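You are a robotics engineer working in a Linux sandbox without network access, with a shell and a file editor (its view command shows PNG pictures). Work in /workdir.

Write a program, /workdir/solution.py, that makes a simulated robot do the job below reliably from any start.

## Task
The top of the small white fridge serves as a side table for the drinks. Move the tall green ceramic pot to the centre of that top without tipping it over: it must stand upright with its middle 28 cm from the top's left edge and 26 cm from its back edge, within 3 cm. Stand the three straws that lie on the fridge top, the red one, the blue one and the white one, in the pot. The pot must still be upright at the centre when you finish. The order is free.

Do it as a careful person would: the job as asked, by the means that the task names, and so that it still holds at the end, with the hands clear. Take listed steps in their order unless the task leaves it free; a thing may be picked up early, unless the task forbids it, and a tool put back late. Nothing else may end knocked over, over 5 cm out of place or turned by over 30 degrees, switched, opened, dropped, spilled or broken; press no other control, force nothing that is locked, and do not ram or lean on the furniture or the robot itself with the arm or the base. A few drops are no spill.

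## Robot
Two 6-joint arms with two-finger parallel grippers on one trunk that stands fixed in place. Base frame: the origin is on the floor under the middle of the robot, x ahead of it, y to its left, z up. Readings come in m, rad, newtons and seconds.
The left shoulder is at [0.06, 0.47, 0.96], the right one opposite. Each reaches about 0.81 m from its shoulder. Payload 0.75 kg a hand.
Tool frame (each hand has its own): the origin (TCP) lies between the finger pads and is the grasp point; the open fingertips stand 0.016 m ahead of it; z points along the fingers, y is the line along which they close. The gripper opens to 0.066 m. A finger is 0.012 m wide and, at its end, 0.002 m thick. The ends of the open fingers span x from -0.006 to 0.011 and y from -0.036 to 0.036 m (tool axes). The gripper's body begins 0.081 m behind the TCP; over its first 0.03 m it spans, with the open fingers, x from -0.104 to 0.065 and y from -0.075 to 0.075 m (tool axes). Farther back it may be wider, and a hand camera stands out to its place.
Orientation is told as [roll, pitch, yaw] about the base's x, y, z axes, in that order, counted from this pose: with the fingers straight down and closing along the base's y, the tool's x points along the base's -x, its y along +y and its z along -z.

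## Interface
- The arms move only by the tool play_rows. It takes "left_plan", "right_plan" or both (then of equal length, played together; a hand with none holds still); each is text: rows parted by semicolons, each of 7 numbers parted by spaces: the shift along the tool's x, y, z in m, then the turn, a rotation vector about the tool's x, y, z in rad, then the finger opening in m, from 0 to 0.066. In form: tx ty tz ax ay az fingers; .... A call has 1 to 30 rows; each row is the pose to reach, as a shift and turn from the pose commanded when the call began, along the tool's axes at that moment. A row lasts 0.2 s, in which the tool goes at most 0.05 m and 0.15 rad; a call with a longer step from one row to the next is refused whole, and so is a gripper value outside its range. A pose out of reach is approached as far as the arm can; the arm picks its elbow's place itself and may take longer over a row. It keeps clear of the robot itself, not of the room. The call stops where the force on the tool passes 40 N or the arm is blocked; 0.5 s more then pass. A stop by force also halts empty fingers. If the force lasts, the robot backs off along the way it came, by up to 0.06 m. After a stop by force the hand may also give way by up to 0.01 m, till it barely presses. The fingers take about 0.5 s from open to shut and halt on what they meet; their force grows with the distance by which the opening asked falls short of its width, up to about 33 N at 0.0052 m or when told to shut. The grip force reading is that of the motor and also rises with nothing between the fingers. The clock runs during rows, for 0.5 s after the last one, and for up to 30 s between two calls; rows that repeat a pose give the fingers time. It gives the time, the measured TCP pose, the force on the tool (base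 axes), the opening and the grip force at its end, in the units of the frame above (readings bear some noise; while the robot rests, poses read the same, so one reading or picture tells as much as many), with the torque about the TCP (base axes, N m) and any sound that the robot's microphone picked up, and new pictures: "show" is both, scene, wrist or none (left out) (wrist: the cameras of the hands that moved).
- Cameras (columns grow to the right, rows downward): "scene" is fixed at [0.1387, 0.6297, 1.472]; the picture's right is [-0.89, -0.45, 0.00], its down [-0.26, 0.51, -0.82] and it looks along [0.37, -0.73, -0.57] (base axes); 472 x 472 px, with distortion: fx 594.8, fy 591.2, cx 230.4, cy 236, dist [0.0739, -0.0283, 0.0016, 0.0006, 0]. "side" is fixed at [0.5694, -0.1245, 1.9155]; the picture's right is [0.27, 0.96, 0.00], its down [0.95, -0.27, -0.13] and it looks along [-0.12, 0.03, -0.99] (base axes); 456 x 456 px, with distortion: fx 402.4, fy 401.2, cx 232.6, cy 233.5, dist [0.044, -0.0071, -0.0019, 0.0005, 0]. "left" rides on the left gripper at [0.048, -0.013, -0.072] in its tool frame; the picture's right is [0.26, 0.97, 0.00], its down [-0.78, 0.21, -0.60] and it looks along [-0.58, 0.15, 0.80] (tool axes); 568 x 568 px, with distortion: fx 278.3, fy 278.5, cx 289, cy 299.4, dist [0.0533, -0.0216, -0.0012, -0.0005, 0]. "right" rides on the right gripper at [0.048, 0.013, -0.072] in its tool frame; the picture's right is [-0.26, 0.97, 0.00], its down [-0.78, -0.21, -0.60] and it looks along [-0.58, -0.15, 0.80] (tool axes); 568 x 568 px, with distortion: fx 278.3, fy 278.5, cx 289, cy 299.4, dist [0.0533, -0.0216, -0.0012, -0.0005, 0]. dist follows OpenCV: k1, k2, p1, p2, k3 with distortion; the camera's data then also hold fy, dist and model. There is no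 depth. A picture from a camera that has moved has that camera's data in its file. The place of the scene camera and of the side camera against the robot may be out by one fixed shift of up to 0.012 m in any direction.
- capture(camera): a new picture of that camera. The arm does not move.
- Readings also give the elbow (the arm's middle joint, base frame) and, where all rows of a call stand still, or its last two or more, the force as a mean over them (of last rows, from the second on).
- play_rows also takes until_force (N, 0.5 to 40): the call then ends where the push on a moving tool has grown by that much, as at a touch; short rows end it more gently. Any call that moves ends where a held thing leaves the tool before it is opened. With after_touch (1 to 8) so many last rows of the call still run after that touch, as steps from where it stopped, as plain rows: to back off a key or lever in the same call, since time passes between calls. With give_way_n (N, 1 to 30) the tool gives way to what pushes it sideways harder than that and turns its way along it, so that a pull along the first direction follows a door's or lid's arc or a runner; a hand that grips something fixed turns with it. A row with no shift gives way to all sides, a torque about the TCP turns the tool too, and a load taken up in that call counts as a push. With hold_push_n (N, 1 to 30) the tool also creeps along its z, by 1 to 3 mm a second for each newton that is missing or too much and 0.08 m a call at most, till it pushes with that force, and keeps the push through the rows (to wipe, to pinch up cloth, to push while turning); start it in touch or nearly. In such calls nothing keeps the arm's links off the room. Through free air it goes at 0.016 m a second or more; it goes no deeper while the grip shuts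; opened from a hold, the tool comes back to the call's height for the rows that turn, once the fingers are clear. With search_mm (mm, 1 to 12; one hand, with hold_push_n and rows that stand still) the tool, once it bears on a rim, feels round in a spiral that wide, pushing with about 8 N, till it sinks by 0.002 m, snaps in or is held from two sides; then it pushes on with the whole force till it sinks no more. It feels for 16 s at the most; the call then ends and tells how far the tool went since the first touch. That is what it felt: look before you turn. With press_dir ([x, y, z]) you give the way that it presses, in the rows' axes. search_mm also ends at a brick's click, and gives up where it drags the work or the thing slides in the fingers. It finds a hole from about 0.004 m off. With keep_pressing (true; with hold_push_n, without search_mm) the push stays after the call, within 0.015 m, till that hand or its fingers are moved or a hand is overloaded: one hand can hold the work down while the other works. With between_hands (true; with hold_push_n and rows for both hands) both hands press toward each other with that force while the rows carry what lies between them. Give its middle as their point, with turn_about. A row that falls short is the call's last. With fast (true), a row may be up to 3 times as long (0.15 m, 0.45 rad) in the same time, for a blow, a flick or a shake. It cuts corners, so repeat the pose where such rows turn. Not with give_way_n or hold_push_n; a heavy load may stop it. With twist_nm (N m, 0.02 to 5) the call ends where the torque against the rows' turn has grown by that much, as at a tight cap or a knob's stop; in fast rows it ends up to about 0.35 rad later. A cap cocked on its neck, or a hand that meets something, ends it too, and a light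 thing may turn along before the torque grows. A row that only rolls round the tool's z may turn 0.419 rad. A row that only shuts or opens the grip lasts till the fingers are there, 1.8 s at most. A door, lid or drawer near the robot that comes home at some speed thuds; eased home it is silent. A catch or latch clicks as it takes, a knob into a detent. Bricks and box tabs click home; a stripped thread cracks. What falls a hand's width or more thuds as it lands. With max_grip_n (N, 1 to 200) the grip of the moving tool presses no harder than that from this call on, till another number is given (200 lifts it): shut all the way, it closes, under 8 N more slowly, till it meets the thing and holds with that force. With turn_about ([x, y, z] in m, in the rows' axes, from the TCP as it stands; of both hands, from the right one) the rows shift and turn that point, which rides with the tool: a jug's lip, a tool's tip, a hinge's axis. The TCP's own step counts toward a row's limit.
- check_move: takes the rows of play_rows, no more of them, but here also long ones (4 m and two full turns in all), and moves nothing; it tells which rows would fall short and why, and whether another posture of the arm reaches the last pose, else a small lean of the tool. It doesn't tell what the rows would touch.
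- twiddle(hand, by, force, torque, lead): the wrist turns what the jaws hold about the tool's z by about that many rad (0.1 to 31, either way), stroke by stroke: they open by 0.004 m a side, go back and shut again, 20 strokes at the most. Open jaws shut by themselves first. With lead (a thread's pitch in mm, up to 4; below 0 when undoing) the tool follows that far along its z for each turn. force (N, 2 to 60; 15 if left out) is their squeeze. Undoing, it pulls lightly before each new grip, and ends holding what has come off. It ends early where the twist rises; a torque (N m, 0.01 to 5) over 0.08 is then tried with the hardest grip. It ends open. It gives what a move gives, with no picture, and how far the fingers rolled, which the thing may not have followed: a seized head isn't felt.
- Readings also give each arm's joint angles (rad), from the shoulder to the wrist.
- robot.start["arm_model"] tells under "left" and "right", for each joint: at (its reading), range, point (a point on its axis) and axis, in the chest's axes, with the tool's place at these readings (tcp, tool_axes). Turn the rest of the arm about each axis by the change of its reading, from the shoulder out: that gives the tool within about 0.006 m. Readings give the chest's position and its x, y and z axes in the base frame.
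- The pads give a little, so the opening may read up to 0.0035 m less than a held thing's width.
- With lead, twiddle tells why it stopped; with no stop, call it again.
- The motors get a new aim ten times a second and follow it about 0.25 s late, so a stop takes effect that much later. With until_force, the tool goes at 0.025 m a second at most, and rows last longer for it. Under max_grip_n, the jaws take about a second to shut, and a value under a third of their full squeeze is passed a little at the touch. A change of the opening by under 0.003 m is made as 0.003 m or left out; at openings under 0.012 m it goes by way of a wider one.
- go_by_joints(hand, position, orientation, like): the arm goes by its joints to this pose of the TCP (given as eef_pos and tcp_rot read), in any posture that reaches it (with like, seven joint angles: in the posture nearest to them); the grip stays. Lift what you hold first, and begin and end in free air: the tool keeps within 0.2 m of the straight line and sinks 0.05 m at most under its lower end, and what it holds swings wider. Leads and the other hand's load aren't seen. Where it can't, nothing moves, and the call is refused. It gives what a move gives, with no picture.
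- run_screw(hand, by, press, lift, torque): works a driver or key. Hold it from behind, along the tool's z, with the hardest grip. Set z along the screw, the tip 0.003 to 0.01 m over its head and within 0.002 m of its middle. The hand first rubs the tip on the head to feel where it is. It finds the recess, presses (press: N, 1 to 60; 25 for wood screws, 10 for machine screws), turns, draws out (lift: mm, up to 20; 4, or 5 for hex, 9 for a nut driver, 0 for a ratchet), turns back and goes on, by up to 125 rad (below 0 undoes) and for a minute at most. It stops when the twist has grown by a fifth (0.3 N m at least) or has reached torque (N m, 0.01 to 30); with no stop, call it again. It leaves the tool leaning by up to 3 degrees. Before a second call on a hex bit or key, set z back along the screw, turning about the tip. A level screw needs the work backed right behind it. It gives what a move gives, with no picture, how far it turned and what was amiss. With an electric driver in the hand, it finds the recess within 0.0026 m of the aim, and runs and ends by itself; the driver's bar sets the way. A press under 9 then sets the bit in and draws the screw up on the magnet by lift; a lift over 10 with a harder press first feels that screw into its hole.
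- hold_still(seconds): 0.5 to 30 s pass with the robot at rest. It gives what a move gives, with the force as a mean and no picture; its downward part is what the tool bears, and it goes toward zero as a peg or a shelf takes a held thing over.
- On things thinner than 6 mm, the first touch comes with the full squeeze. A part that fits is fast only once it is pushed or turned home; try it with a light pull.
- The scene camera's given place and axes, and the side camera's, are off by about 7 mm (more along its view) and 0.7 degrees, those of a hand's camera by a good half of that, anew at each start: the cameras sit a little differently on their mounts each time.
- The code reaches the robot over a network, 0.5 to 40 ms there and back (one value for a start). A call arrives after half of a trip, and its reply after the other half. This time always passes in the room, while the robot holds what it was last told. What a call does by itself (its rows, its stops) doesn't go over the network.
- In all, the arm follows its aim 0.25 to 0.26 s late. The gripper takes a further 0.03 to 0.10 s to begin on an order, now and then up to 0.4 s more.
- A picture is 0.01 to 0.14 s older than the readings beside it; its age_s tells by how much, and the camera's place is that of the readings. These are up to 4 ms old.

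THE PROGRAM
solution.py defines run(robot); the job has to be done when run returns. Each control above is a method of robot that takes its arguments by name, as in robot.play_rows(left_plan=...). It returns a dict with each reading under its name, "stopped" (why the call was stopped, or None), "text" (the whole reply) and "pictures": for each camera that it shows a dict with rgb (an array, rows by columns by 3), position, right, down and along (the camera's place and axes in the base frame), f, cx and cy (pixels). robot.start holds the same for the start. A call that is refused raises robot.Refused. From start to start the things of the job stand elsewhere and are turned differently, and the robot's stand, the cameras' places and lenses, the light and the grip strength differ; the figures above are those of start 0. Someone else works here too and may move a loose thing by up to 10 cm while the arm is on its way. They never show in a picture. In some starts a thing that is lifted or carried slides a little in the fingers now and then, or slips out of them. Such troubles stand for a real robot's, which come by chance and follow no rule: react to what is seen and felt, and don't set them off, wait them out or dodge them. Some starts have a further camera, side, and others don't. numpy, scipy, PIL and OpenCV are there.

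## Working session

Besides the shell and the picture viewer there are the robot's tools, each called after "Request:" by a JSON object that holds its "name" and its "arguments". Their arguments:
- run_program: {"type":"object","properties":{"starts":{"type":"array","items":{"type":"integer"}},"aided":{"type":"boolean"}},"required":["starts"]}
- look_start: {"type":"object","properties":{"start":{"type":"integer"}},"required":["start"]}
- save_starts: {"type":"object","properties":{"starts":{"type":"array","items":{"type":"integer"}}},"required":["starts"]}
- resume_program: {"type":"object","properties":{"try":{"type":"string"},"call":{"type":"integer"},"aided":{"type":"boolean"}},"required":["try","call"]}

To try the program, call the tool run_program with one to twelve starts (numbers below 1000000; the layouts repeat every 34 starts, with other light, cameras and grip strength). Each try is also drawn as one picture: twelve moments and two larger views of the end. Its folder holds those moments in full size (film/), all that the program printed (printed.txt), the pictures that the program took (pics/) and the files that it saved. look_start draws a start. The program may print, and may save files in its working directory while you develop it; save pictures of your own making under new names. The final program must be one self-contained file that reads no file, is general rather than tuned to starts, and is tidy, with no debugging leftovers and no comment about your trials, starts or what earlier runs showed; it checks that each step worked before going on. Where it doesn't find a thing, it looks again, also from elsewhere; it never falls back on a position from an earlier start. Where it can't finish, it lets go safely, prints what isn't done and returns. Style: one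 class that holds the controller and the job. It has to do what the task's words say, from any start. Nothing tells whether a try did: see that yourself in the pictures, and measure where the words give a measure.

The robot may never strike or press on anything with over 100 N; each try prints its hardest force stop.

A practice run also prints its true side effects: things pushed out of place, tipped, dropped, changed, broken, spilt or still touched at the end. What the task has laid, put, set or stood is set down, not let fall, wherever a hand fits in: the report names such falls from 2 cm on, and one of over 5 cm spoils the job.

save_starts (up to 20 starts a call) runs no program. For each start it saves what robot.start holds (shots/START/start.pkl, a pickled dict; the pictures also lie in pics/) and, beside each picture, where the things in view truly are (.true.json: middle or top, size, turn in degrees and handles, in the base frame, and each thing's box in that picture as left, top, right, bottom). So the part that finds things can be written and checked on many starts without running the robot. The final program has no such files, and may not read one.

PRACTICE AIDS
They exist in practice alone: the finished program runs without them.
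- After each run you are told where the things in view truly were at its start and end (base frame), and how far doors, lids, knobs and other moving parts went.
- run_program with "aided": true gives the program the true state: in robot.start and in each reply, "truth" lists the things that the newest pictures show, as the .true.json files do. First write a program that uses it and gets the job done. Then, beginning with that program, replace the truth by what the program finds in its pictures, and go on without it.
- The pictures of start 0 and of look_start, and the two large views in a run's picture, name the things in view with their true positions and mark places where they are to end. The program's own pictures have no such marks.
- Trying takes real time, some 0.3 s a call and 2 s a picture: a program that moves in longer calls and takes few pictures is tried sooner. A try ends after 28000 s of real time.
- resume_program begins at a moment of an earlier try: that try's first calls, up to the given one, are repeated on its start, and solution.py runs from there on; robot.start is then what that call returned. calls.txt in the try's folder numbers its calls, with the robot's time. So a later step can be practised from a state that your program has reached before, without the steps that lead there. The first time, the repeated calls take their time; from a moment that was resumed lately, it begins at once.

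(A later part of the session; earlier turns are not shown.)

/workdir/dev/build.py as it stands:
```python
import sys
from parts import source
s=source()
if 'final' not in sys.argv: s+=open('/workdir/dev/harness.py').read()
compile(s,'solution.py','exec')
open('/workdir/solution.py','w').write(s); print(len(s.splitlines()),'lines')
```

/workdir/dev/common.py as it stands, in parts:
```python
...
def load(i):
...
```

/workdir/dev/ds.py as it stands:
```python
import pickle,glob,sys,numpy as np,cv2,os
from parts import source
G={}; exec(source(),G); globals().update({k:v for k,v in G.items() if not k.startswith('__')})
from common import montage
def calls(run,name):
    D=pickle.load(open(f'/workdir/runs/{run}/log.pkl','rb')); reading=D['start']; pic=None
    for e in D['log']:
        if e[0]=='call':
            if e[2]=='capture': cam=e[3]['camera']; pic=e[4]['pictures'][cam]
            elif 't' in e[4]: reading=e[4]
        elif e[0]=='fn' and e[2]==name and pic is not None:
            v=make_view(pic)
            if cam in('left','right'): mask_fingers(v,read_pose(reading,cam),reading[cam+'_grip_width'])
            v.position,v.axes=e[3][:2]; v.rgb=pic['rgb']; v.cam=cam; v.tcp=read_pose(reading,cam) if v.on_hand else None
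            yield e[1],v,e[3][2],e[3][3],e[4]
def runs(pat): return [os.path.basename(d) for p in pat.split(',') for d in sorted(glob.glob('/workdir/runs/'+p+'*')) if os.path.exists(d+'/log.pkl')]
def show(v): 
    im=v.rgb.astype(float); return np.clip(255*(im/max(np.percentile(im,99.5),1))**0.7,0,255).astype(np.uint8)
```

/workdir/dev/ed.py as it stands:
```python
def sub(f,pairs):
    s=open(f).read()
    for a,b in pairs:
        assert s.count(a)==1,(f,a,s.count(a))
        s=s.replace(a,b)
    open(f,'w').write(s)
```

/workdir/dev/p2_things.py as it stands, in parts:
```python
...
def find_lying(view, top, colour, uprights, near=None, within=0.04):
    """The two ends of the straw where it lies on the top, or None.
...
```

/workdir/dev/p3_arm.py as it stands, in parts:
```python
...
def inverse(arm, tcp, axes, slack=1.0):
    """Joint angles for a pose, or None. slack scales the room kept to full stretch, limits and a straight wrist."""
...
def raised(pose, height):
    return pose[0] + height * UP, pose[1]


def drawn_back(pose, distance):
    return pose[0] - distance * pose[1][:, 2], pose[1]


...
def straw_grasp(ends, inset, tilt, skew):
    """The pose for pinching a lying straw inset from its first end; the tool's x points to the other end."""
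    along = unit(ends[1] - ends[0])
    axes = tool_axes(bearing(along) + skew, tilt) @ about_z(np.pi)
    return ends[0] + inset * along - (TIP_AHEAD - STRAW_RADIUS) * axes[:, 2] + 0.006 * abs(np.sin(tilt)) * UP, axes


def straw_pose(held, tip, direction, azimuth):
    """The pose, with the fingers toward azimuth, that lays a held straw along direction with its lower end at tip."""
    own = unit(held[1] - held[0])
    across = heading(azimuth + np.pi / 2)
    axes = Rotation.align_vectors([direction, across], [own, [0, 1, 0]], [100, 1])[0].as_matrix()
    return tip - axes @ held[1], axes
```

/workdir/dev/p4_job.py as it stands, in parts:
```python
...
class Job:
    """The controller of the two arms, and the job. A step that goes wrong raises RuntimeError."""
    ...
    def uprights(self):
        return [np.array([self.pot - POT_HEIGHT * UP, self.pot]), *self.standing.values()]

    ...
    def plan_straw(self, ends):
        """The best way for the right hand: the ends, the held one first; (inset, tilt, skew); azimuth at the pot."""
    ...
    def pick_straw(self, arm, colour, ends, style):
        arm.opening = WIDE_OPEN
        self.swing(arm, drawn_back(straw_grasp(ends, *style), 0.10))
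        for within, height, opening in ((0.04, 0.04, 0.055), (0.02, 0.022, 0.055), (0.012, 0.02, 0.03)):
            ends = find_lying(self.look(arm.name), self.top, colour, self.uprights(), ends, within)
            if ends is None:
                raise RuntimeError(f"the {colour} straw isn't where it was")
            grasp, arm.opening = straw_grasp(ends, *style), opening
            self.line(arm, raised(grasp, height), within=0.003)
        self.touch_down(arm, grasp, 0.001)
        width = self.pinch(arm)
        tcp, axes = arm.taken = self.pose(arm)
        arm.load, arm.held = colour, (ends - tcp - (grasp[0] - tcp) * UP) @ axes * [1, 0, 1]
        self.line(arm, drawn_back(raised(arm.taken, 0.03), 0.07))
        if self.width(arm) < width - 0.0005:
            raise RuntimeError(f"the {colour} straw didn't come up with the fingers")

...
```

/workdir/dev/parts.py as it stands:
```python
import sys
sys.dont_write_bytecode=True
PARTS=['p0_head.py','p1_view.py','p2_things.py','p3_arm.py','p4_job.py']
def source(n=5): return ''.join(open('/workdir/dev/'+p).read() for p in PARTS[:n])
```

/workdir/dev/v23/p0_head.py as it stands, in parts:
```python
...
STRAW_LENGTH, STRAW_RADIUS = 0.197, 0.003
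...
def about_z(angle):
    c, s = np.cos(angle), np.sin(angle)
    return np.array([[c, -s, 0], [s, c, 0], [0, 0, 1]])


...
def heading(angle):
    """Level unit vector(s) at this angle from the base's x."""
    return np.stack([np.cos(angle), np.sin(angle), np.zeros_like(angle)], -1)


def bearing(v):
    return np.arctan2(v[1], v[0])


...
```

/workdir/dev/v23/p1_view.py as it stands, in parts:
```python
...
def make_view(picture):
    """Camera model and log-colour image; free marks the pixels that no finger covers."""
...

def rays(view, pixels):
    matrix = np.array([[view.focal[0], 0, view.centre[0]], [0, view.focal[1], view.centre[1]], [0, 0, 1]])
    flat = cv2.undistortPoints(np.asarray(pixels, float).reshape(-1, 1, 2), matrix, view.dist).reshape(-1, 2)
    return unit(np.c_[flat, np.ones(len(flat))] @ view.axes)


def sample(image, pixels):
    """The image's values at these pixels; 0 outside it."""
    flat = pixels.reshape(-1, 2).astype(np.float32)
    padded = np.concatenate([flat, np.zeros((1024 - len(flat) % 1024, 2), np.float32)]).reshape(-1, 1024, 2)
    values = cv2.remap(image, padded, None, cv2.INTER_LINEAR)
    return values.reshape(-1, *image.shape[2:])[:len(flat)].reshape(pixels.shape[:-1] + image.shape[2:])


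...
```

```bash
cd /workdir/dev; python3 -B - <<'E'
import re
s=open('p1_view.py').read()
a=s.index('def rays('); b=s.index('def sample(')
open('p1_view.py','w').write(s[:a]+s[b:])
E
python3 -B build.py final; grep -c "harness\|pickle\|open(" /workdir/solution.py; cp /workdir/solution.py /workdir/dev/final_v24.py
```

```text
1157 lines
0
```

Request:
{"name": "run_program", "arguments": {"starts": [102,104,106,107,117,118,119,120,127,132,133,134]}}

```text
start 102: the program ran to its end; ended at 382 s after 262 calls; force stops 0; side effects: none; picture: runs/032_start102/film.png
truly, at the start (base frame, m): straw cup middle [0.397, 0.086, 0.898], turned -170.0 degrees; fridge top top [0.6, -0.06, 0.85], turned -90.0 degrees; straw middle [0.578, -0.15, 0.853], turned -90.0 degrees; straw middle [0.578, -0.22, 0.853], turned -90.0 degrees; straw middle [0.598, -0.29, 0.853], turned -90.0 degrees; dish brush middle [0.38, 0.41, 0.93], turned -85.0 degrees; dish cloth middle [0.572, 0.438, 0.911], its own corners [[0.444, 0.556, 0.913], [0.452, 0.319, 0.911], [0.692, 0.325, 0.911], [0.684, 0.562, 0.911]], 100% lying open
truly, at the end (base frame, m): straw cup middle [0.607, -0.056, 0.898], turned -179.0 degrees; fridge top top [0.6, -0.06, 0.85], turned -90.0 degrees; straw middle [0.617, -0.033, 0.946], turned 166.0 degrees; straw cup top [0.607, -0.056, 0.859], turned -179.0 degrees; straw middle [0.628, -0.041, 0.946], turned -176.0 degrees; straw middle [0.623, -0.036, 0.945], turned 143.0 degrees; sponge middle [0.402, 0.571, 0.926]; dish brush middle [0.38, 0.41, 0.93], turned -85.0 degrees; dish cloth middle [0.572, 0.438, 0.911], its own corners [[0.444, 0.556, 0.913], [0.452, 0.319, 0.911], [0.692, 0.325, 0.911], [0.684, 0.562, 0.911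]], 100% lying open
truly, parts that move: spray bottle trigger turns from 0 (shut) to 20 (open) degrees: -0 at the start, -0 to -0 on the way, -0 at the end
Done.

start 104: the program ran to its end; ended at 309 s after 218 calls; force stops 0; side effects: none; picture: runs/032_start104/film.png
truly, at the start (base frame, m): straw cup middle [0.541, -0.004, 0.898], turned -81.0 degrees; fridge top top [0.6, -0.06, 0.85], turned -90.0 degrees; straw middle [0.578, -0.15, 0.853], turned -90.0 degrees; straw cup top [0.541, -0.004, 0.859], turned -81.0 degrees; straw middle [0.578, -0.22, 0.853], turned -90.0 degrees; straw middle [0.598, -0.29, 0.853], turned -90.0 degrees; sponge middle [0.402, 0.571, 0.926]; dish brush middle [0.38, 0.41, 0.93], turned -85.0 degrees; dish cloth middle [0.572, 0.438, 0.911], its own corners [[0.445, 0.556, 0.913], [0.452, 0.319, 0.911], [0.692, 0.325, 0.911], [0.684, 0.562, 0.911]], 100% lying open; dish soap middle [0.78, 0.48, 1.022], turned -98.0 degrees
truly, at the end (base frame, m): straw cup middle [0.594, -0.06, 0.898], turned -84.0 degrees; fridge top top [0.6, -0.06, 0.85], turned -90.0 degrees; straw middle [0.597, -0.035, 0.946], turned 135.0 degrees; straw cup top [0.594, -0.06, 0.859], turned -84.0 degrees; straw middle [0.608, -0.039, 0.946], turned 130.0 degrees; straw middle [0.603, -0.036, 0.945], turned 142.0 degrees; sponge middle [0.402, 0.571, 0.926]; dish brush middle [0.38, 0.41, 0.93], turned -85.0 degrees; dish cloth middle [0.572, 0.438, 0.911], its own corners [[0.445, 0.556, 0.913], [0.452, 0.319, 0.911], [0.692, 0.325, 0.911], [0.684, 0.562, 0.911]], 100% lying open
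truly, parts that move: spray bottle trigger turns from 0 (shut) to 20 (open) degrees: -0 at the start, -0 to -0 on the way, -0 at the end
Trouble: the pot has slipped in the fingers
Done.

start 106: the program ran to its end; ended at 441 s after 329 calls; force stops 0; side effects: none; picture: runs/032_start106/film.png
truly, at the start (base frame, m): straw cup middle [0.444, 0.138, 0.898], turned 138.0 degrees; fridge top top [0.6, -0.06, 0.85], turned -90.0 degrees; straw middle [0.578, -0.15, 0.853], turned -90.0 degrees; straw cup top [0.444, 0.138, 0.859], turned 138.0 degrees; straw middle [0.578, -0.22, 0.853], turned -90.0 degrees; straw middle [0.598, -0.29, 0.853], turned -90.0 degrees; sponge middle [0.402, 0.571, 0.926]; dish brush middle [0.38, 0.41, 0.93], turned -85.0 degrees; dish cloth middle [0.572, 0.438, 0.911], its own corners [[0.445, 0.556, 0.913], [0.452, 0.319, 0.911], [0.692, 0.325, 0.911], [0.684, 0.562, 0.911]], 100% lying open
truly, at the end (base frame, m): straw cup middle [0.598, -0.058, 0.898], turned 127.0 degrees; fridge top top [0.6, -0.06, 0.85], turned -90.0 degrees; straw middle [0.604, -0.033, 0.945], turned 162.0 degrees; straw cup top [0.598, -0.058, 0.859], turned 127.0 degrees; straw middle [0.615, -0.039, 0.946], turned 131.0 degrees; straw middle [0.61, -0.036, 0.945], turned 148.0 degrees; sponge middle [0.402, 0.571, 0.926]; dish brush middle [0.38, 0.41, 0.93], turned -85.0 degrees; dish cloth middle [0.572, 0.438, 0.911], its own corners [[0.445, 0.556, 0.913], [0.452, 0.319, 0.911], [0.692, 0.325, 0.911], [0.684, 0.562, 0.911]], 100% lying open
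truly, parts that move: spray bottle trigger turns from 0 (shut) to 20 (open) degrees: -0 at the start, -0 to -0 on the way, -0 at the end
Done.

start 107: the program ran to its end; ended at 435 s after 291 calls; force stops 0; side effects: none; picture: runs/032_start107/film.png
truly, at the start (base frame, m): straw cup middle [0.592, 0.115, 0.898], turned -171.0 degrees; fridge top top [0.6, -0.06, 0.85], turned -90.0 degrees; straw middle [0.578, -0.15, 0.853], turned -90.0 degrees; straw cup top [0.592, 0.115, 0.859], turned -171.0 degrees; straw middle [0.578, -0.22, 0.853], turned -90.0 degrees; straw middle [0.598, -0.29, 0.853], turned -90.0 degrees; sponge middle [0.402, 0.571, 0.926]; dish brush middle [0.38, 0.41, 0.93], turned -85.0 degrees; dish cloth middle [0.572, 0.438, 0.911], its own corners [[0.444, 0.556, 0.913], [0.452, 0.319, 0.911], [0.692, 0.325, 0.911], [0.684, 0.562, 0.911]], 100% lying open
truly, at the end (base frame, m): straw cup middle [0.599, -0.058, 0.898], turned 179.0 degrees; fridge top top [0.6, -0.06, 0.85], turned -90.0 degrees; straw middle [0.609, -0.035, 0.945], turned 148.0 degrees; straw cup top [0.599, -0.058, 0.859], turned 179.0 degrees; straw middle [0.619, -0.042, 0.947], turned 116.0 degrees; straw middle [0.615, -0.038, 0.945], turned 138.0 degrees; sponge middle [0.402, 0.571, 0.926]; dish brush middle [0.38, 0.41, 0.93], turned -85.0 degrees; dish cloth middle [0.572, 0.438, 0.911], its own corners [[0.444, 0.556, 0.913], [0.452, 0.319, 0.911], [0.692, 0.325, 0.911], [0.684, 0.562, 0.911]], 100% lying open
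truly, parts that move: spray bottle trigger turns from 0 (shut) to 20 (open) degrees: -0 at the start, -0 to -0 on the way, -0 at the end
Done.

start 117: the program ran to its end; ended at 456 s after 316 calls; force stops 0; side effects: none; picture: runs/032_start117/film.png
truly, at the start (base frame, m): straw cup middle [0.511, 0.234, 0.898], turned -174.0 degrees; fridge top top [0.6, -0.01, 0.85], turned -90.0 degrees; straw middle [0.578, -0.1, 0.853], turned -90.0 degrees; straw cup top [0.511, 0.234, 0.859], turned -174.0 degrees; straw middle [0.578, -0.17, 0.853], turned -90.0 degrees; straw middle [0.598, -0.24, 0.853], turned -90.0 degrees; sponge middle [0.402, 0.621, 0.926]; dish brush middle [0.38, 0.46, 0.93], turned -85.0 degrees; dish cloth middle [0.572, 0.488, 0.911], its own corners [[0.444, 0.606, 0.913], [0.452, 0.369, 0.911], [0.692, 0.375, 0.911], [0.684, 0.612, 0.911]], 100% lying open
truly, at the end (base frame, m): straw cup middle [0.597, -0.014, 0.898], turned 177.0 degrees; fridge top top [0.6, -0.01, 0.85], turned -90.0 degrees; straw middle [0.601, 0.011, 0.946], turned 158.0 degrees; straw cup top [0.597, -0.014, 0.859], turned 177.0 degrees; straw middle [0.613, 0.006, 0.946], turned 150.0 degrees; straw middle [0.607, 0.008, 0.945], turned 138.0 degrees; dish brush middle [0.38, 0.46, 0.93], turned -85.0 degrees; dish cloth middle [0.572, 0.488, 0.911], its own corners [[0.444, 0.606, 0.913], [0.452, 0.369, 0.911], [0.692, 0.375, 0.911], [0.684, 0.612, 0.911]], 100% lying open
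truly, parts that move: spray bottle trigger turns from 0 (shut) to 20 (open) degrees: -0 at the start, -0 to -0 on the way, -0 at the end
Trouble: the pot isn't where it was
Done.

start 118: the program ran to its end; ended at 559 s after 427 calls; force stops 0; side effects: none; picture: runs/032_start118/film.png
truly, at the start (base frame, m): straw cup middle [0.574, 0.108, 0.898], turned -101.0 degrees; fridge top top [0.6, -0.01, 0.85], turned -90.0 degrees; straw middle [0.578, -0.1, 0.853], turned -90.0 degrees; straw cup top [0.574, 0.108, 0.859], turned -101.0 degrees; straw middle [0.578, -0.17, 0.853], turned -90.0 degrees; straw middle [0.598, -0.24, 0.853], turned -90.0 degrees; sponge middle [0.402, 0.621, 0.926]; dish brush middle [0.38, 0.46, 0.93], turned -85.0 degrees; dish cloth middle [0.572, 0.488, 0.911], its own corners [[0.444, 0.606, 0.913], [0.452, 0.369, 0.911], [0.692, 0.375, 0.911], [0.684, 0.612, 0.911]], 100% lying open
truly, at the end (base frame, m): straw cup middle [0.594, -0.01, 0.898], turned -110.0 degrees; fridge top top [0.6, -0.01, 0.85], turned -90.0 degrees; straw middle [0.599, 0.015, 0.946], turned 150.0 degrees; straw cup top [0.594, -0.01, 0.859], turned -110.0 degrees; straw middle [0.61, 0.01, 0.946], turned 122.0 degrees; straw middle [0.605, 0.013, 0.945], turned 134.0 degrees; dish brush middle [0.38, 0.46, 0.93], turned -85.0 degrees; dish cloth middle [0.572, 0.488, 0.911], its own corners [[0.444, 0.606, 0.913], [0.452, 0.369, 0.911], [0.692, 0.375, 0.911], [0.684, 0.612, 0.911]], 100% lying open
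Trouble: the pot isn't where it was
Done.

start 119: the program ran to its end; ended at 560 s after 463 calls; force stops 0; side effects: none; picture: runs/032_start119/film.png
truly, at the start (base frame, m): straw cup middle [0.433, 0.08, 0.898], turned -34.0 degrees; fridge top top [0.6, -0.11, 0.85], turned -90.0 degrees; straw middle [0.578, -0.2, 0.853], turned -90.0 degrees; straw cup top [0.433, 0.08, 0.859], turned -34.0 degrees; straw middle [0.578, -0.27, 0.853], turned -90.0 degrees; straw middle [0.598, -0.34, 0.853], turned -90.0 degrees; dish brush middle [0.38, 0.36, 0.93], turned -85.0 degrees
truly, at the end (base frame, m): straw cup middle [0.601, -0.115, 0.898], turned -41.0 degrees; fridge top top [0.6, -0.11, 0.85], turned -90.0 degrees; straw middle [0.61, -0.091, 0.946], turned 103.0 degrees; straw cup top [0.601, -0.115, 0.859], turned -41.0 degrees; straw middle [0.621, -0.099, 0.947], turned 40.0 degrees; straw middle [0.615, -0.094, 0.945], turned -5.0 degrees; dish brush middle [0.38, 0.36, 0.93], turned -85.0 degrees; dish cloth middle [0.572, 0.388, 0.911], its own corners [[0.444, 0.506, 0.913], [0.452, 0.269, 0.911], [0.692, 0.275, 0.911], [0.684, 0.512, 0.911]], 100% lying open
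Trouble: the pot isn't where it was
Done.

start 120: the program ran to its end; ended at 436 s after 313 calls; force stops 0; side effects: none; picture: runs/032_start120/film.png
truly, at the start (base frame, m): straw cup middle [0.59, 0.119, 0.898], turned 101.0 degrees; fridge top top [0.6, -0.06, 0.85], turned -90.0 degrees; straw middle [0.578, -0.15, 0.853], turned -90.0 degrees; straw cup top [0.59, 0.119, 0.859], turned 101.0 degrees; straw middle [0.578, -0.22, 0.853], turned -90.0 degrees; straw middle [0.598, -0.29, 0.853], turned -90.0 degrees; sponge middle [0.402, 0.571, 0.926]; dish brush middle [0.38, 0.41, 0.93], turned -85.0 degrees; dish cloth middle [0.572, 0.438, 0.911], its own corners [[0.444, 0.556, 0.913], [0.452, 0.319, 0.911], [0.692, 0.325, 0.911], [0.684, 0.562, 0.911]], 100% lying open
truly, at the end (base frame, m): straw cup middle [0.597, -0.062, 0.898], turned 92.0 degrees; fridge top top [0.6, -0.06, 0.85], turned -90.0 degrees; straw middle [0.601, -0.037, 0.946], turned 159.0 degrees; straw cup top [0.597, -0.062, 0.859], turned 92.0 degrees; straw middle [0.612, -0.042, 0.946], turned 139.0 degrees; straw middle [0.607, -0.039, 0.945], turned 147.0 degrees; sponge middle [0.402, 0.571, 0.926]; dish brush middle [0.38, 0.41, 0.93], turned -85.0 degrees; dish cloth middle [0.572, 0.438, 0.911], its own corners [[0.444, 0.556, 0.913], [0.452, 0.319, 0.911], [0.692, 0.325, 0.911], [0.684, 0.562, 0.911]], 100% lying open
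truly, parts that move: spray bottle trigger turns from 0 (shut) to 20 (open) degrees: -0 at the start, -0 to -0 on the way, -0 at the end
Done.

start 127: the program ran to its end; ended at 413 s after 291 calls; force stops 0; side effects: none; picture: runs/032_start127/film.png
truly, at the start (base frame, m): straw cup middle [0.411, 0.095, 0.898], turned 139.0 degrees; fridge top top [0.6, -0.11, 0.85], turned -90.0 degrees; straw middle [0.578, -0.2, 0.853], turned -90.0 degrees; straw cup top [0.411, 0.095, 0.859], turned 139.0 degrees; straw middle [0.578, -0.27, 0.853], turned -90.0 degrees; straw middle [0.598, -0.34, 0.853], turned -90.0 degrees; sponge middle [0.402, 0.521, 0.926]; dish brush middle [0.38, 0.36, 0.93], turned -85.0 degrees; dish cloth middle [0.572, 0.388, 0.911], its own corners [[0.444, 0.506, 0.913], [0.452, 0.269, 0.911], [0.692, 0.275, 0.911], [0.684, 0.512, 0.911]], 100% lying open
truly, at the end (base frame, m): straw cup middle [0.596, -0.108, 0.898], turned 118.0 degrees; fridge top top [0.6, -0.11, 0.85], turned -90.0 degrees; straw middle [0.605, -0.085, 0.945], turned 163.0 degrees; straw cup top [0.596, -0.108, 0.859], turned 118.0 degrees; straw middle [0.615, -0.092, 0.946], turned 120.0 degrees; straw middle [0.61, -0.088, 0.945], turned 142.0 degrees; sponge middle [0.402, 0.521, 0.926]; dish brush middle [0.38, 0.36, 0.93], turned -85.0 degrees; dish cloth middle [0.572, 0.388, 0.911], its own corners [[0.444, 0.506, 0.913], [0.452, 0.269, 0.911], [0.692, 0.275, 0.911], [0.684, 0.512, 0.911]], 100% lying open
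truly, parts that move: spray bottle trigger turns from 0 (shut) to 20 (open) degrees: -0 at the start, -0 to -0 on the way, -0 at the end
Done.

start 132: the program ran to its end; ended at 422 s after 319 calls; force stops 0; side effects: none; picture: runs/032_start132/film.png
truly, at the start (base frame, m): straw cup middle [0.506, 0.064, 0.898], turned -112.0 degrees; fridge top top [0.6, -0.11, 0.85], turned -90.0 degrees; straw middle [0.578, -0.2, 0.853], turned -90.0 degrees; straw cup top [0.506, 0.064, 0.859], turned -112.0 degrees; straw middle [0.578, -0.27, 0.853], turned -90.0 degrees; straw middle [0.598, -0.34, 0.853], turned -90.0 degrees; sponge middle [0.402, 0.521, 0.926]; dish brush middle [0.38, 0.36, 0.93], turned -85.0 degrees; dish cloth middle [0.572, 0.388, 0.911], its own corners [[0.444, 0.506, 0.913], [0.452, 0.269, 0.911], [0.692, 0.275, 0.911], [0.684, 0.512, 0.911]], 100% lying open
truly, at the end (base frame, m): straw cup middle [0.597, -0.114, 0.898], turned -120.0 degrees; fridge top top [0.6, -0.11, 0.85], turned -90.0 degrees; straw middle [0.606, -0.091, 0.946], turned 140.0 degrees; straw cup top [0.597, -0.114, 0.859], turned -120.0 degrees; straw middle [0.616, -0.097, 0.946], turned 124.0 degrees; straw middle [0.611, -0.093, 0.945], turned 152.0 degrees; sponge middle [0.402, 0.521, 0.926]; dish brush middle [0.38, 0.36, 0.93], turned -85.0 degrees; dish cloth middle [0.572, 0.388, 0.911], its own corners [[0.444, 0.506, 0.913], [0.452, 0.269, 0.911], [0.692, 0.275, 0.911], [0.684, 0.512, 0.911]], 100% lying open
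truly, parts that move: spray bottle trigger turns from 0 (shut) to 20 (open) degrees: -0 at the start, -0 to -0 on the way, -0 at the end
Trouble: the pot isn't where it was
Done.

start 133: the program ran to its end; ended at 401 s after 264 calls; force stops 0; side effects: none; picture: runs/032_start133/film.png
truly, at the start (base frame, m): straw cup middle [0.454, 0.038, 0.898], turned -72.0 degrees; fridge top top [0.6, -0.16, 0.85], turned -90.0 degrees; straw middle [0.578, -0.25, 0.853], turned -90.0 degrees; straw cup top [0.454, 0.038, 0.859], turned -72.0 degrees; straw middle [0.578, -0.32, 0.853], turned -90.0 degrees; straw middle [0.598, -0.39, 0.853], turned -90.0 degrees; sponge middle [0.402, 0.471, 0.926]; dish brush middle [0.38, 0.31, 0.93], turned -85.0 degrees; dish cloth middle [0.572, 0.338, 0.911], its own corners [[0.444, 0.456, 0.913], [0.452, 0.219, 0.911], [0.692, 0.225, 0.911], [0.684, 0.462, 0.911]], 100% lying open
truly, at the end (base frame, m): straw cup middle [0.596, -0.161, 0.898], turned -89.0 degrees; fridge top top [0.6, -0.16, 0.85], turned -90.0 degrees; straw middle [0.616, -0.144, 0.945], turned 141.0 degrees; straw cup top [0.596, -0.161, 0.859], turned -89.0 degrees; straw middle [0.611, -0.14, 0.946], turned 131.0 degrees; straw middle [0.619, -0.149, 0.946], turned 132.0 degrees; sponge middle [0.402, 0.471, 0.926]; dish brush middle [0.38, 0.31, 0.93], turned -85.0 degrees; dish cloth middle [0.572, 0.338, 0.911], its own corners [[0.444, 0.456, 0.913], [0.452, 0.219, 0.911], [0.692, 0.225, 0.911], [0.684, 0.462, 0.911]], 100% lying open
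truly, parts that move: spray bottle trigger turns from 0 (shut) to 20 (open) degrees: -0 at the start, -0 to -0 on the way, -0 at the end
Trouble: the right arm can't reach along that line
Done.

start 134: the program ran to its end; ended at 504 s after 405 calls; force stops 0; side effects: none; picture: runs/032_start134/film.png
truly, at the start (base frame, m): straw cup middle [0.619, 0.046, 0.898], turned -25.0 degrees; fridge top top [0.6, -0.06, 0.85], turned -90.0 degrees; straw middle [0.578, -0.15, 0.853], turned -90.0 degrees; straw cup top [0.619, 0.046, 0.859], turned -25.0 degrees; straw middle [0.578, -0.22, 0.853], turned -90.0 degrees; straw middle [0.598, -0.29, 0.853], turned -90.0 degrees; sponge middle [0.402, 0.571, 0.926]; dish brush middle [0.38, 0.41, 0.93], turned -85.0 degrees; dish cloth middle [0.572, 0.438, 0.911], its own corners [[0.444, 0.556, 0.913], [0.452, 0.319, 0.911], [0.692, 0.325, 0.911], [0.684, 0.562, 0.911]], 100% lying open
truly, at the end (base frame, m): straw cup middle [0.593, -0.059, 0.898], turned -38.0 degrees; fridge top top [0.6, -0.06, 0.85], turned -90.0 degrees; straw middle [0.598, -0.035, 0.946], turned 154.0 degrees; straw cup top [0.593, -0.059, 0.859], turned -38.0 degrees; straw middle [0.61, -0.04, 0.946], turned -27.0 degrees; straw middle [0.604, -0.037, 0.945], turned 143.0 degrees; sponge middle [0.402, 0.571, 0.926]; dish brush middle [0.38, 0.41, 0.93], turned -85.0 degrees; dish cloth middle [0.572, 0.438, 0.911], its own corners [[0.444, 0.556, 0.913], [0.452, 0.319, 0.911], [0.692, 0.325, 0.911], [0.684, 0.562, 0.911]], 100% lying open
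Done.
```

View /workdir/runs/032_start133/film.png

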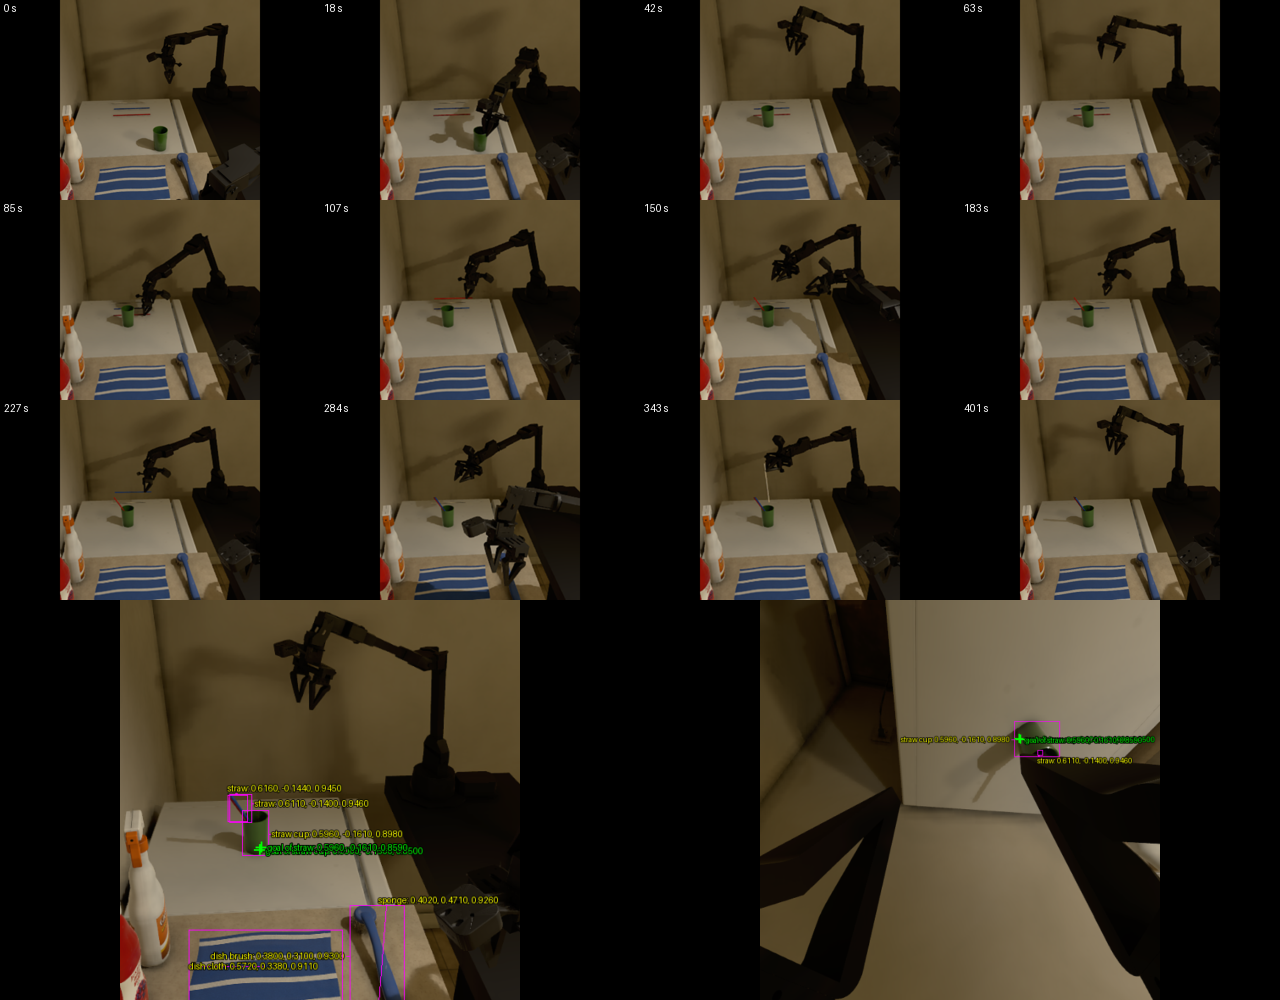

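```bash
cd /workdir; cmp solution.py dev/final_v24.py && cmp solution.py runs/032_start133/solution.py && echo same; ls runs/032_start133 runs/032_start133/pics | tr '\n' ' '; echo; awk '$4=="capture"{printf "%s:%s ",$1,$2}' runs/032_start133/calls.txt
```

```text
same
runs/032_start133: calls.txt film film.png pics printed.txt solution.py  runs/032_start133/pics: 000_left.json 000_left.png 000_right.json 000_right.png 000_scene.json 000_scene.png 000_side.json 000_side.png 004_right.json 004_right.png 005_side.json 005_side.png 006_scene.json 006_scene.png 008_right.json 008_right.png 012_right.json 012_right.png 036_right.json 036_right.png 037_side.json 037_side.png 038_scene.json 038_scene.png 039_right.json 039_right.png 043_right.json 043_right.png 045_right.json 045_right.png 052_right.json 052_right.png 053_side.json 053_side.png 054_scene.json 054_scene.png 055_right.json 055_right.png 059_right.json 059_right.png 061_right.json 061_right.png 064_right.json 064_right.png 107_left.json 107_left.png 109_left.json 109_left.png 113_left.json 113_left.png 115_left.json 115_left.png 126_left.json 126_left.png 129_left.json 129_left.png 134_right.json 134_right.png 135_side.json 135_side.png 136_scene.json 136_scene.png 137_right.json 137_right.png 141_right.json 141_right.png 145_right.json 145_right.png 147_right.json 147_right.png 201_left.json 201_left.png 203_left.json 203_left.png 208_left.json 208_left.png 210_left.json 210_left.png 218_left.json 218_left.png 220_left.json 220_left.png 225_right.json 225_right.png 226_side.json 226_side.png 227_scene.json 227_scene.png 228_right.json 228_right.png 231_right.json 231_right.png 233_right.json 233_right.png 235_right.json 235_right.png 275_left.json 275_left.png 277_left.json 277_left.png 281_left.json 281_left.png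 283_left.json 283_left.png 292_left.json 292_left.png 294_left.json 294_left.png 298_right.json 298_right.png 299_side.json 299_side.png 300_scene.json 300_scene.png 302_right.json 302_right.png 
3:5.7 4:6.2 5:6.5 7:11.2 10:13.8 29:41.8 30:42.2 31:42.6 32:43.0 35:53.0 37:54.8 42:66.1 43:66.5 44:66.9 45:67.2 48:77.0 50:78.7 52:79.7 88:123.1 90:127.8 93:133.5 95:138.3 104:154.2 106:158.9 110:172.3 111:172.7 112:173.0 113:173.4 116:183.1 120:186.2 122:187.3 171:242.9 173:247.9 177:254.8 179:259.7 186:273.8 188:278.7 192:292.1 193:292.5 194:292.8 195:293.2 198:303.3 200:305.0 202:306.0 239:350.6 241:355.4 244:361.4 246:366.3 254:381.2 256:386.1 260:399.4 261:399.8 262:400.2 264:401.3 
```

```bash
cd /workdir/dev; cat > q6.py <<'E'
from ds import *
import json
from PIL import Image
S=pickle.load(open('/workdir/shots/31/start.pkl','rb'))
class R: start=S
j=Job(R); arm=j.right
for ty in (-.16,-.11,-.06):
    j.top=np.array([.6,ty,.85,0]); j.pot=np.array([.6,ty,.945])
    for yaw in (-1,0,1):
        ends=np.array([.598,ty-.23,.853])+np.outer([-.5,.5],STRAW_LENGTH*heading(np.radians(yaw)))
        e,st,az=j.plan_straw(ends)
        okk=[a for a in range(-15,16) if inverse(arm,*raised(straw_grasp(e.mean(0)+(e-e.mean(0))@about_z(np.radians(a)).T,*st),.022),slack=0) is not None]
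        print(ty,yaw,np.round([st[0],*np.degrees(st[1:])],2),np.degrees(inverse(arm,*straw_grasp(e,*st))).round(0),'seen yaw may differ by',okk[0],okk[-1])
j.top=np.array([.6,-.16,.85,0]); j.pot=np.array([.596,-.161,.945])
for ns in ((43,45),(231,233,235)):
    ends=np.array([[.4995,-.39,.853],[.6965,-.39,.853]])
    for n,w in zip(ns,(.04,.02,.012)):
        p='/workdir/runs/032_start133/pics/%03d_right'%n; c=json.load(open(p+'.json')); c=c.get('camera',c)
        try: v=make_view({**c,'rgb':np.array(Image.open(p+'.png').convert('RGB'))})
        except KeyError: print(c); raise SystemExit
        ends=find_lying(v,j.top,'white',j.uprights(),ends,max(w,.02)); print(n,ends[:,:2].round(3).tolist(),'yaw %.1f'%np.degrees(bearing(ends[1]-ends[0])))
E
python3 -B q6.py
```

```text
-0.16 -1 [ 0.04 10.    0.  ] [  10.   26.   92.   -2.   52. -167.] seen yaw may differ by -15 15
-0.16 0 [ 0.04 10.    0.  ] [  10.   26.   92.   -2.   52. -169.] seen yaw may differ by -15 15
-0.16 1 [ 0.04 10.    0.  ] [  10.   26.   92.   -2.   52. -170.] seen yaw may differ by -15 15
-0.11 -1 [ 0.04 10.    0.  ] [  17.   28.   89.   -4.   54. -160.] seen yaw may differ by -15 10
-0.11 0 [ 0.04 10.    0.  ] [  16.   28.   89.   -3.   54. -162.] seen yaw may differ by -15 9
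-0.11 1 [ 0.04 10.    0.  ] [  16.   28.   89.   -3.   54. -163.] seen yaw may differ by -15 8
-0.06 -1 [ 0.04 10.    0.  ] [  22.   31.   83.   -5.   57. -154.] seen yaw may differ by -15 15
-0.06 0 [ 0.04 10.    0.  ] [  22.   31.   84.   -5.   56. -156.] seen yaw may differ by -15 14
-0.06 1 [ 0.04 10.    0.  ] [  22.   31.   84.   -4.   56. -157.] seen yaw may differ by -15 13
43 [[0.499, -0.386], [0.695, -0.369]] yaw 5.0
45 [[0.498, -0.388], [0.694, -0.374]] yaw 4.0
231 [[0.499, -0.386], [0.695, -0.369]] yaw 5.0
233 [[0.498, -0.388], [0.694, -0.374]] yaw 4.0
235 [[0.498, -0.388], [0.695, -0.375]] yaw 4.0
```

```bash
cd /workdir/dev; python3 -B - <<'E'
from ed import sub
sub('p3_arm.py',[('''def straw_pose(held''','''def fitting_grasp(arm, ends, inset, tilt, skew):
    """The straw grasp, turned just so much more askew as the wrist's range demands."""
    grasps = [straw_grasp(ends, inset, tilt, skew + extra) for extra in np.radians([0, -2, 2, -4, 4, -7, 7])]
    return next((grasp for grasp in grasps if inverse(arm, *grasp, slack=0.3) is not None), grasps[0])


def straw_pose(held''')])
sub('p4_job.py',[('grasp, arm.opening = straw_grasp(ends, *style), opening','grasp, arm.opening = fitting_grasp(arm, ends, *style), opening')])
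E
python3 -B build.py final; cp /workdir/solution.py final_v25.py; awk 'length>120' /workdir/solution.py | wc -l
cat > q7.py <<'E'
from ds import *
S=pickle.load(open('/workdir/shots/31/start.pkl','rb'))
class R: start=S
arm=Job(R).right
for yaw in (0,3,5,7,9):
    ends=np.array([.597,-.381,.853])+np.outer([-.5,.5],STRAW_LENGTH*heading(np.radians(yaw)))
    g=fitting_grasp(arm,ends,.04,np.radians(10),0)
    print(yaw,[None if (q:=inverse(arm,*p,slack=0)) is None else round(np.degrees(q[5]),1) for p in (g,raised(g,.04),drawn_back(raised(g,.03),.07))])
E
python3 -B q7.py
```

```text
1163 lines
0
0 [np.float64(-167.3), np.float64(-167.6), np.float64(-167.6)]
3 [np.float64(-171.3), np.float64(-171.5), np.float64(-171.6)]
5 [np.float64(-171.6), np.float64(-171.8), np.float64(-171.8)]
7 [np.float64(-171.9), np.float64(-172.1), np.float64(-172.1)]
9 [np.float64(-171.0), np.float64(-171.2), np.float64(-171.2)]
```

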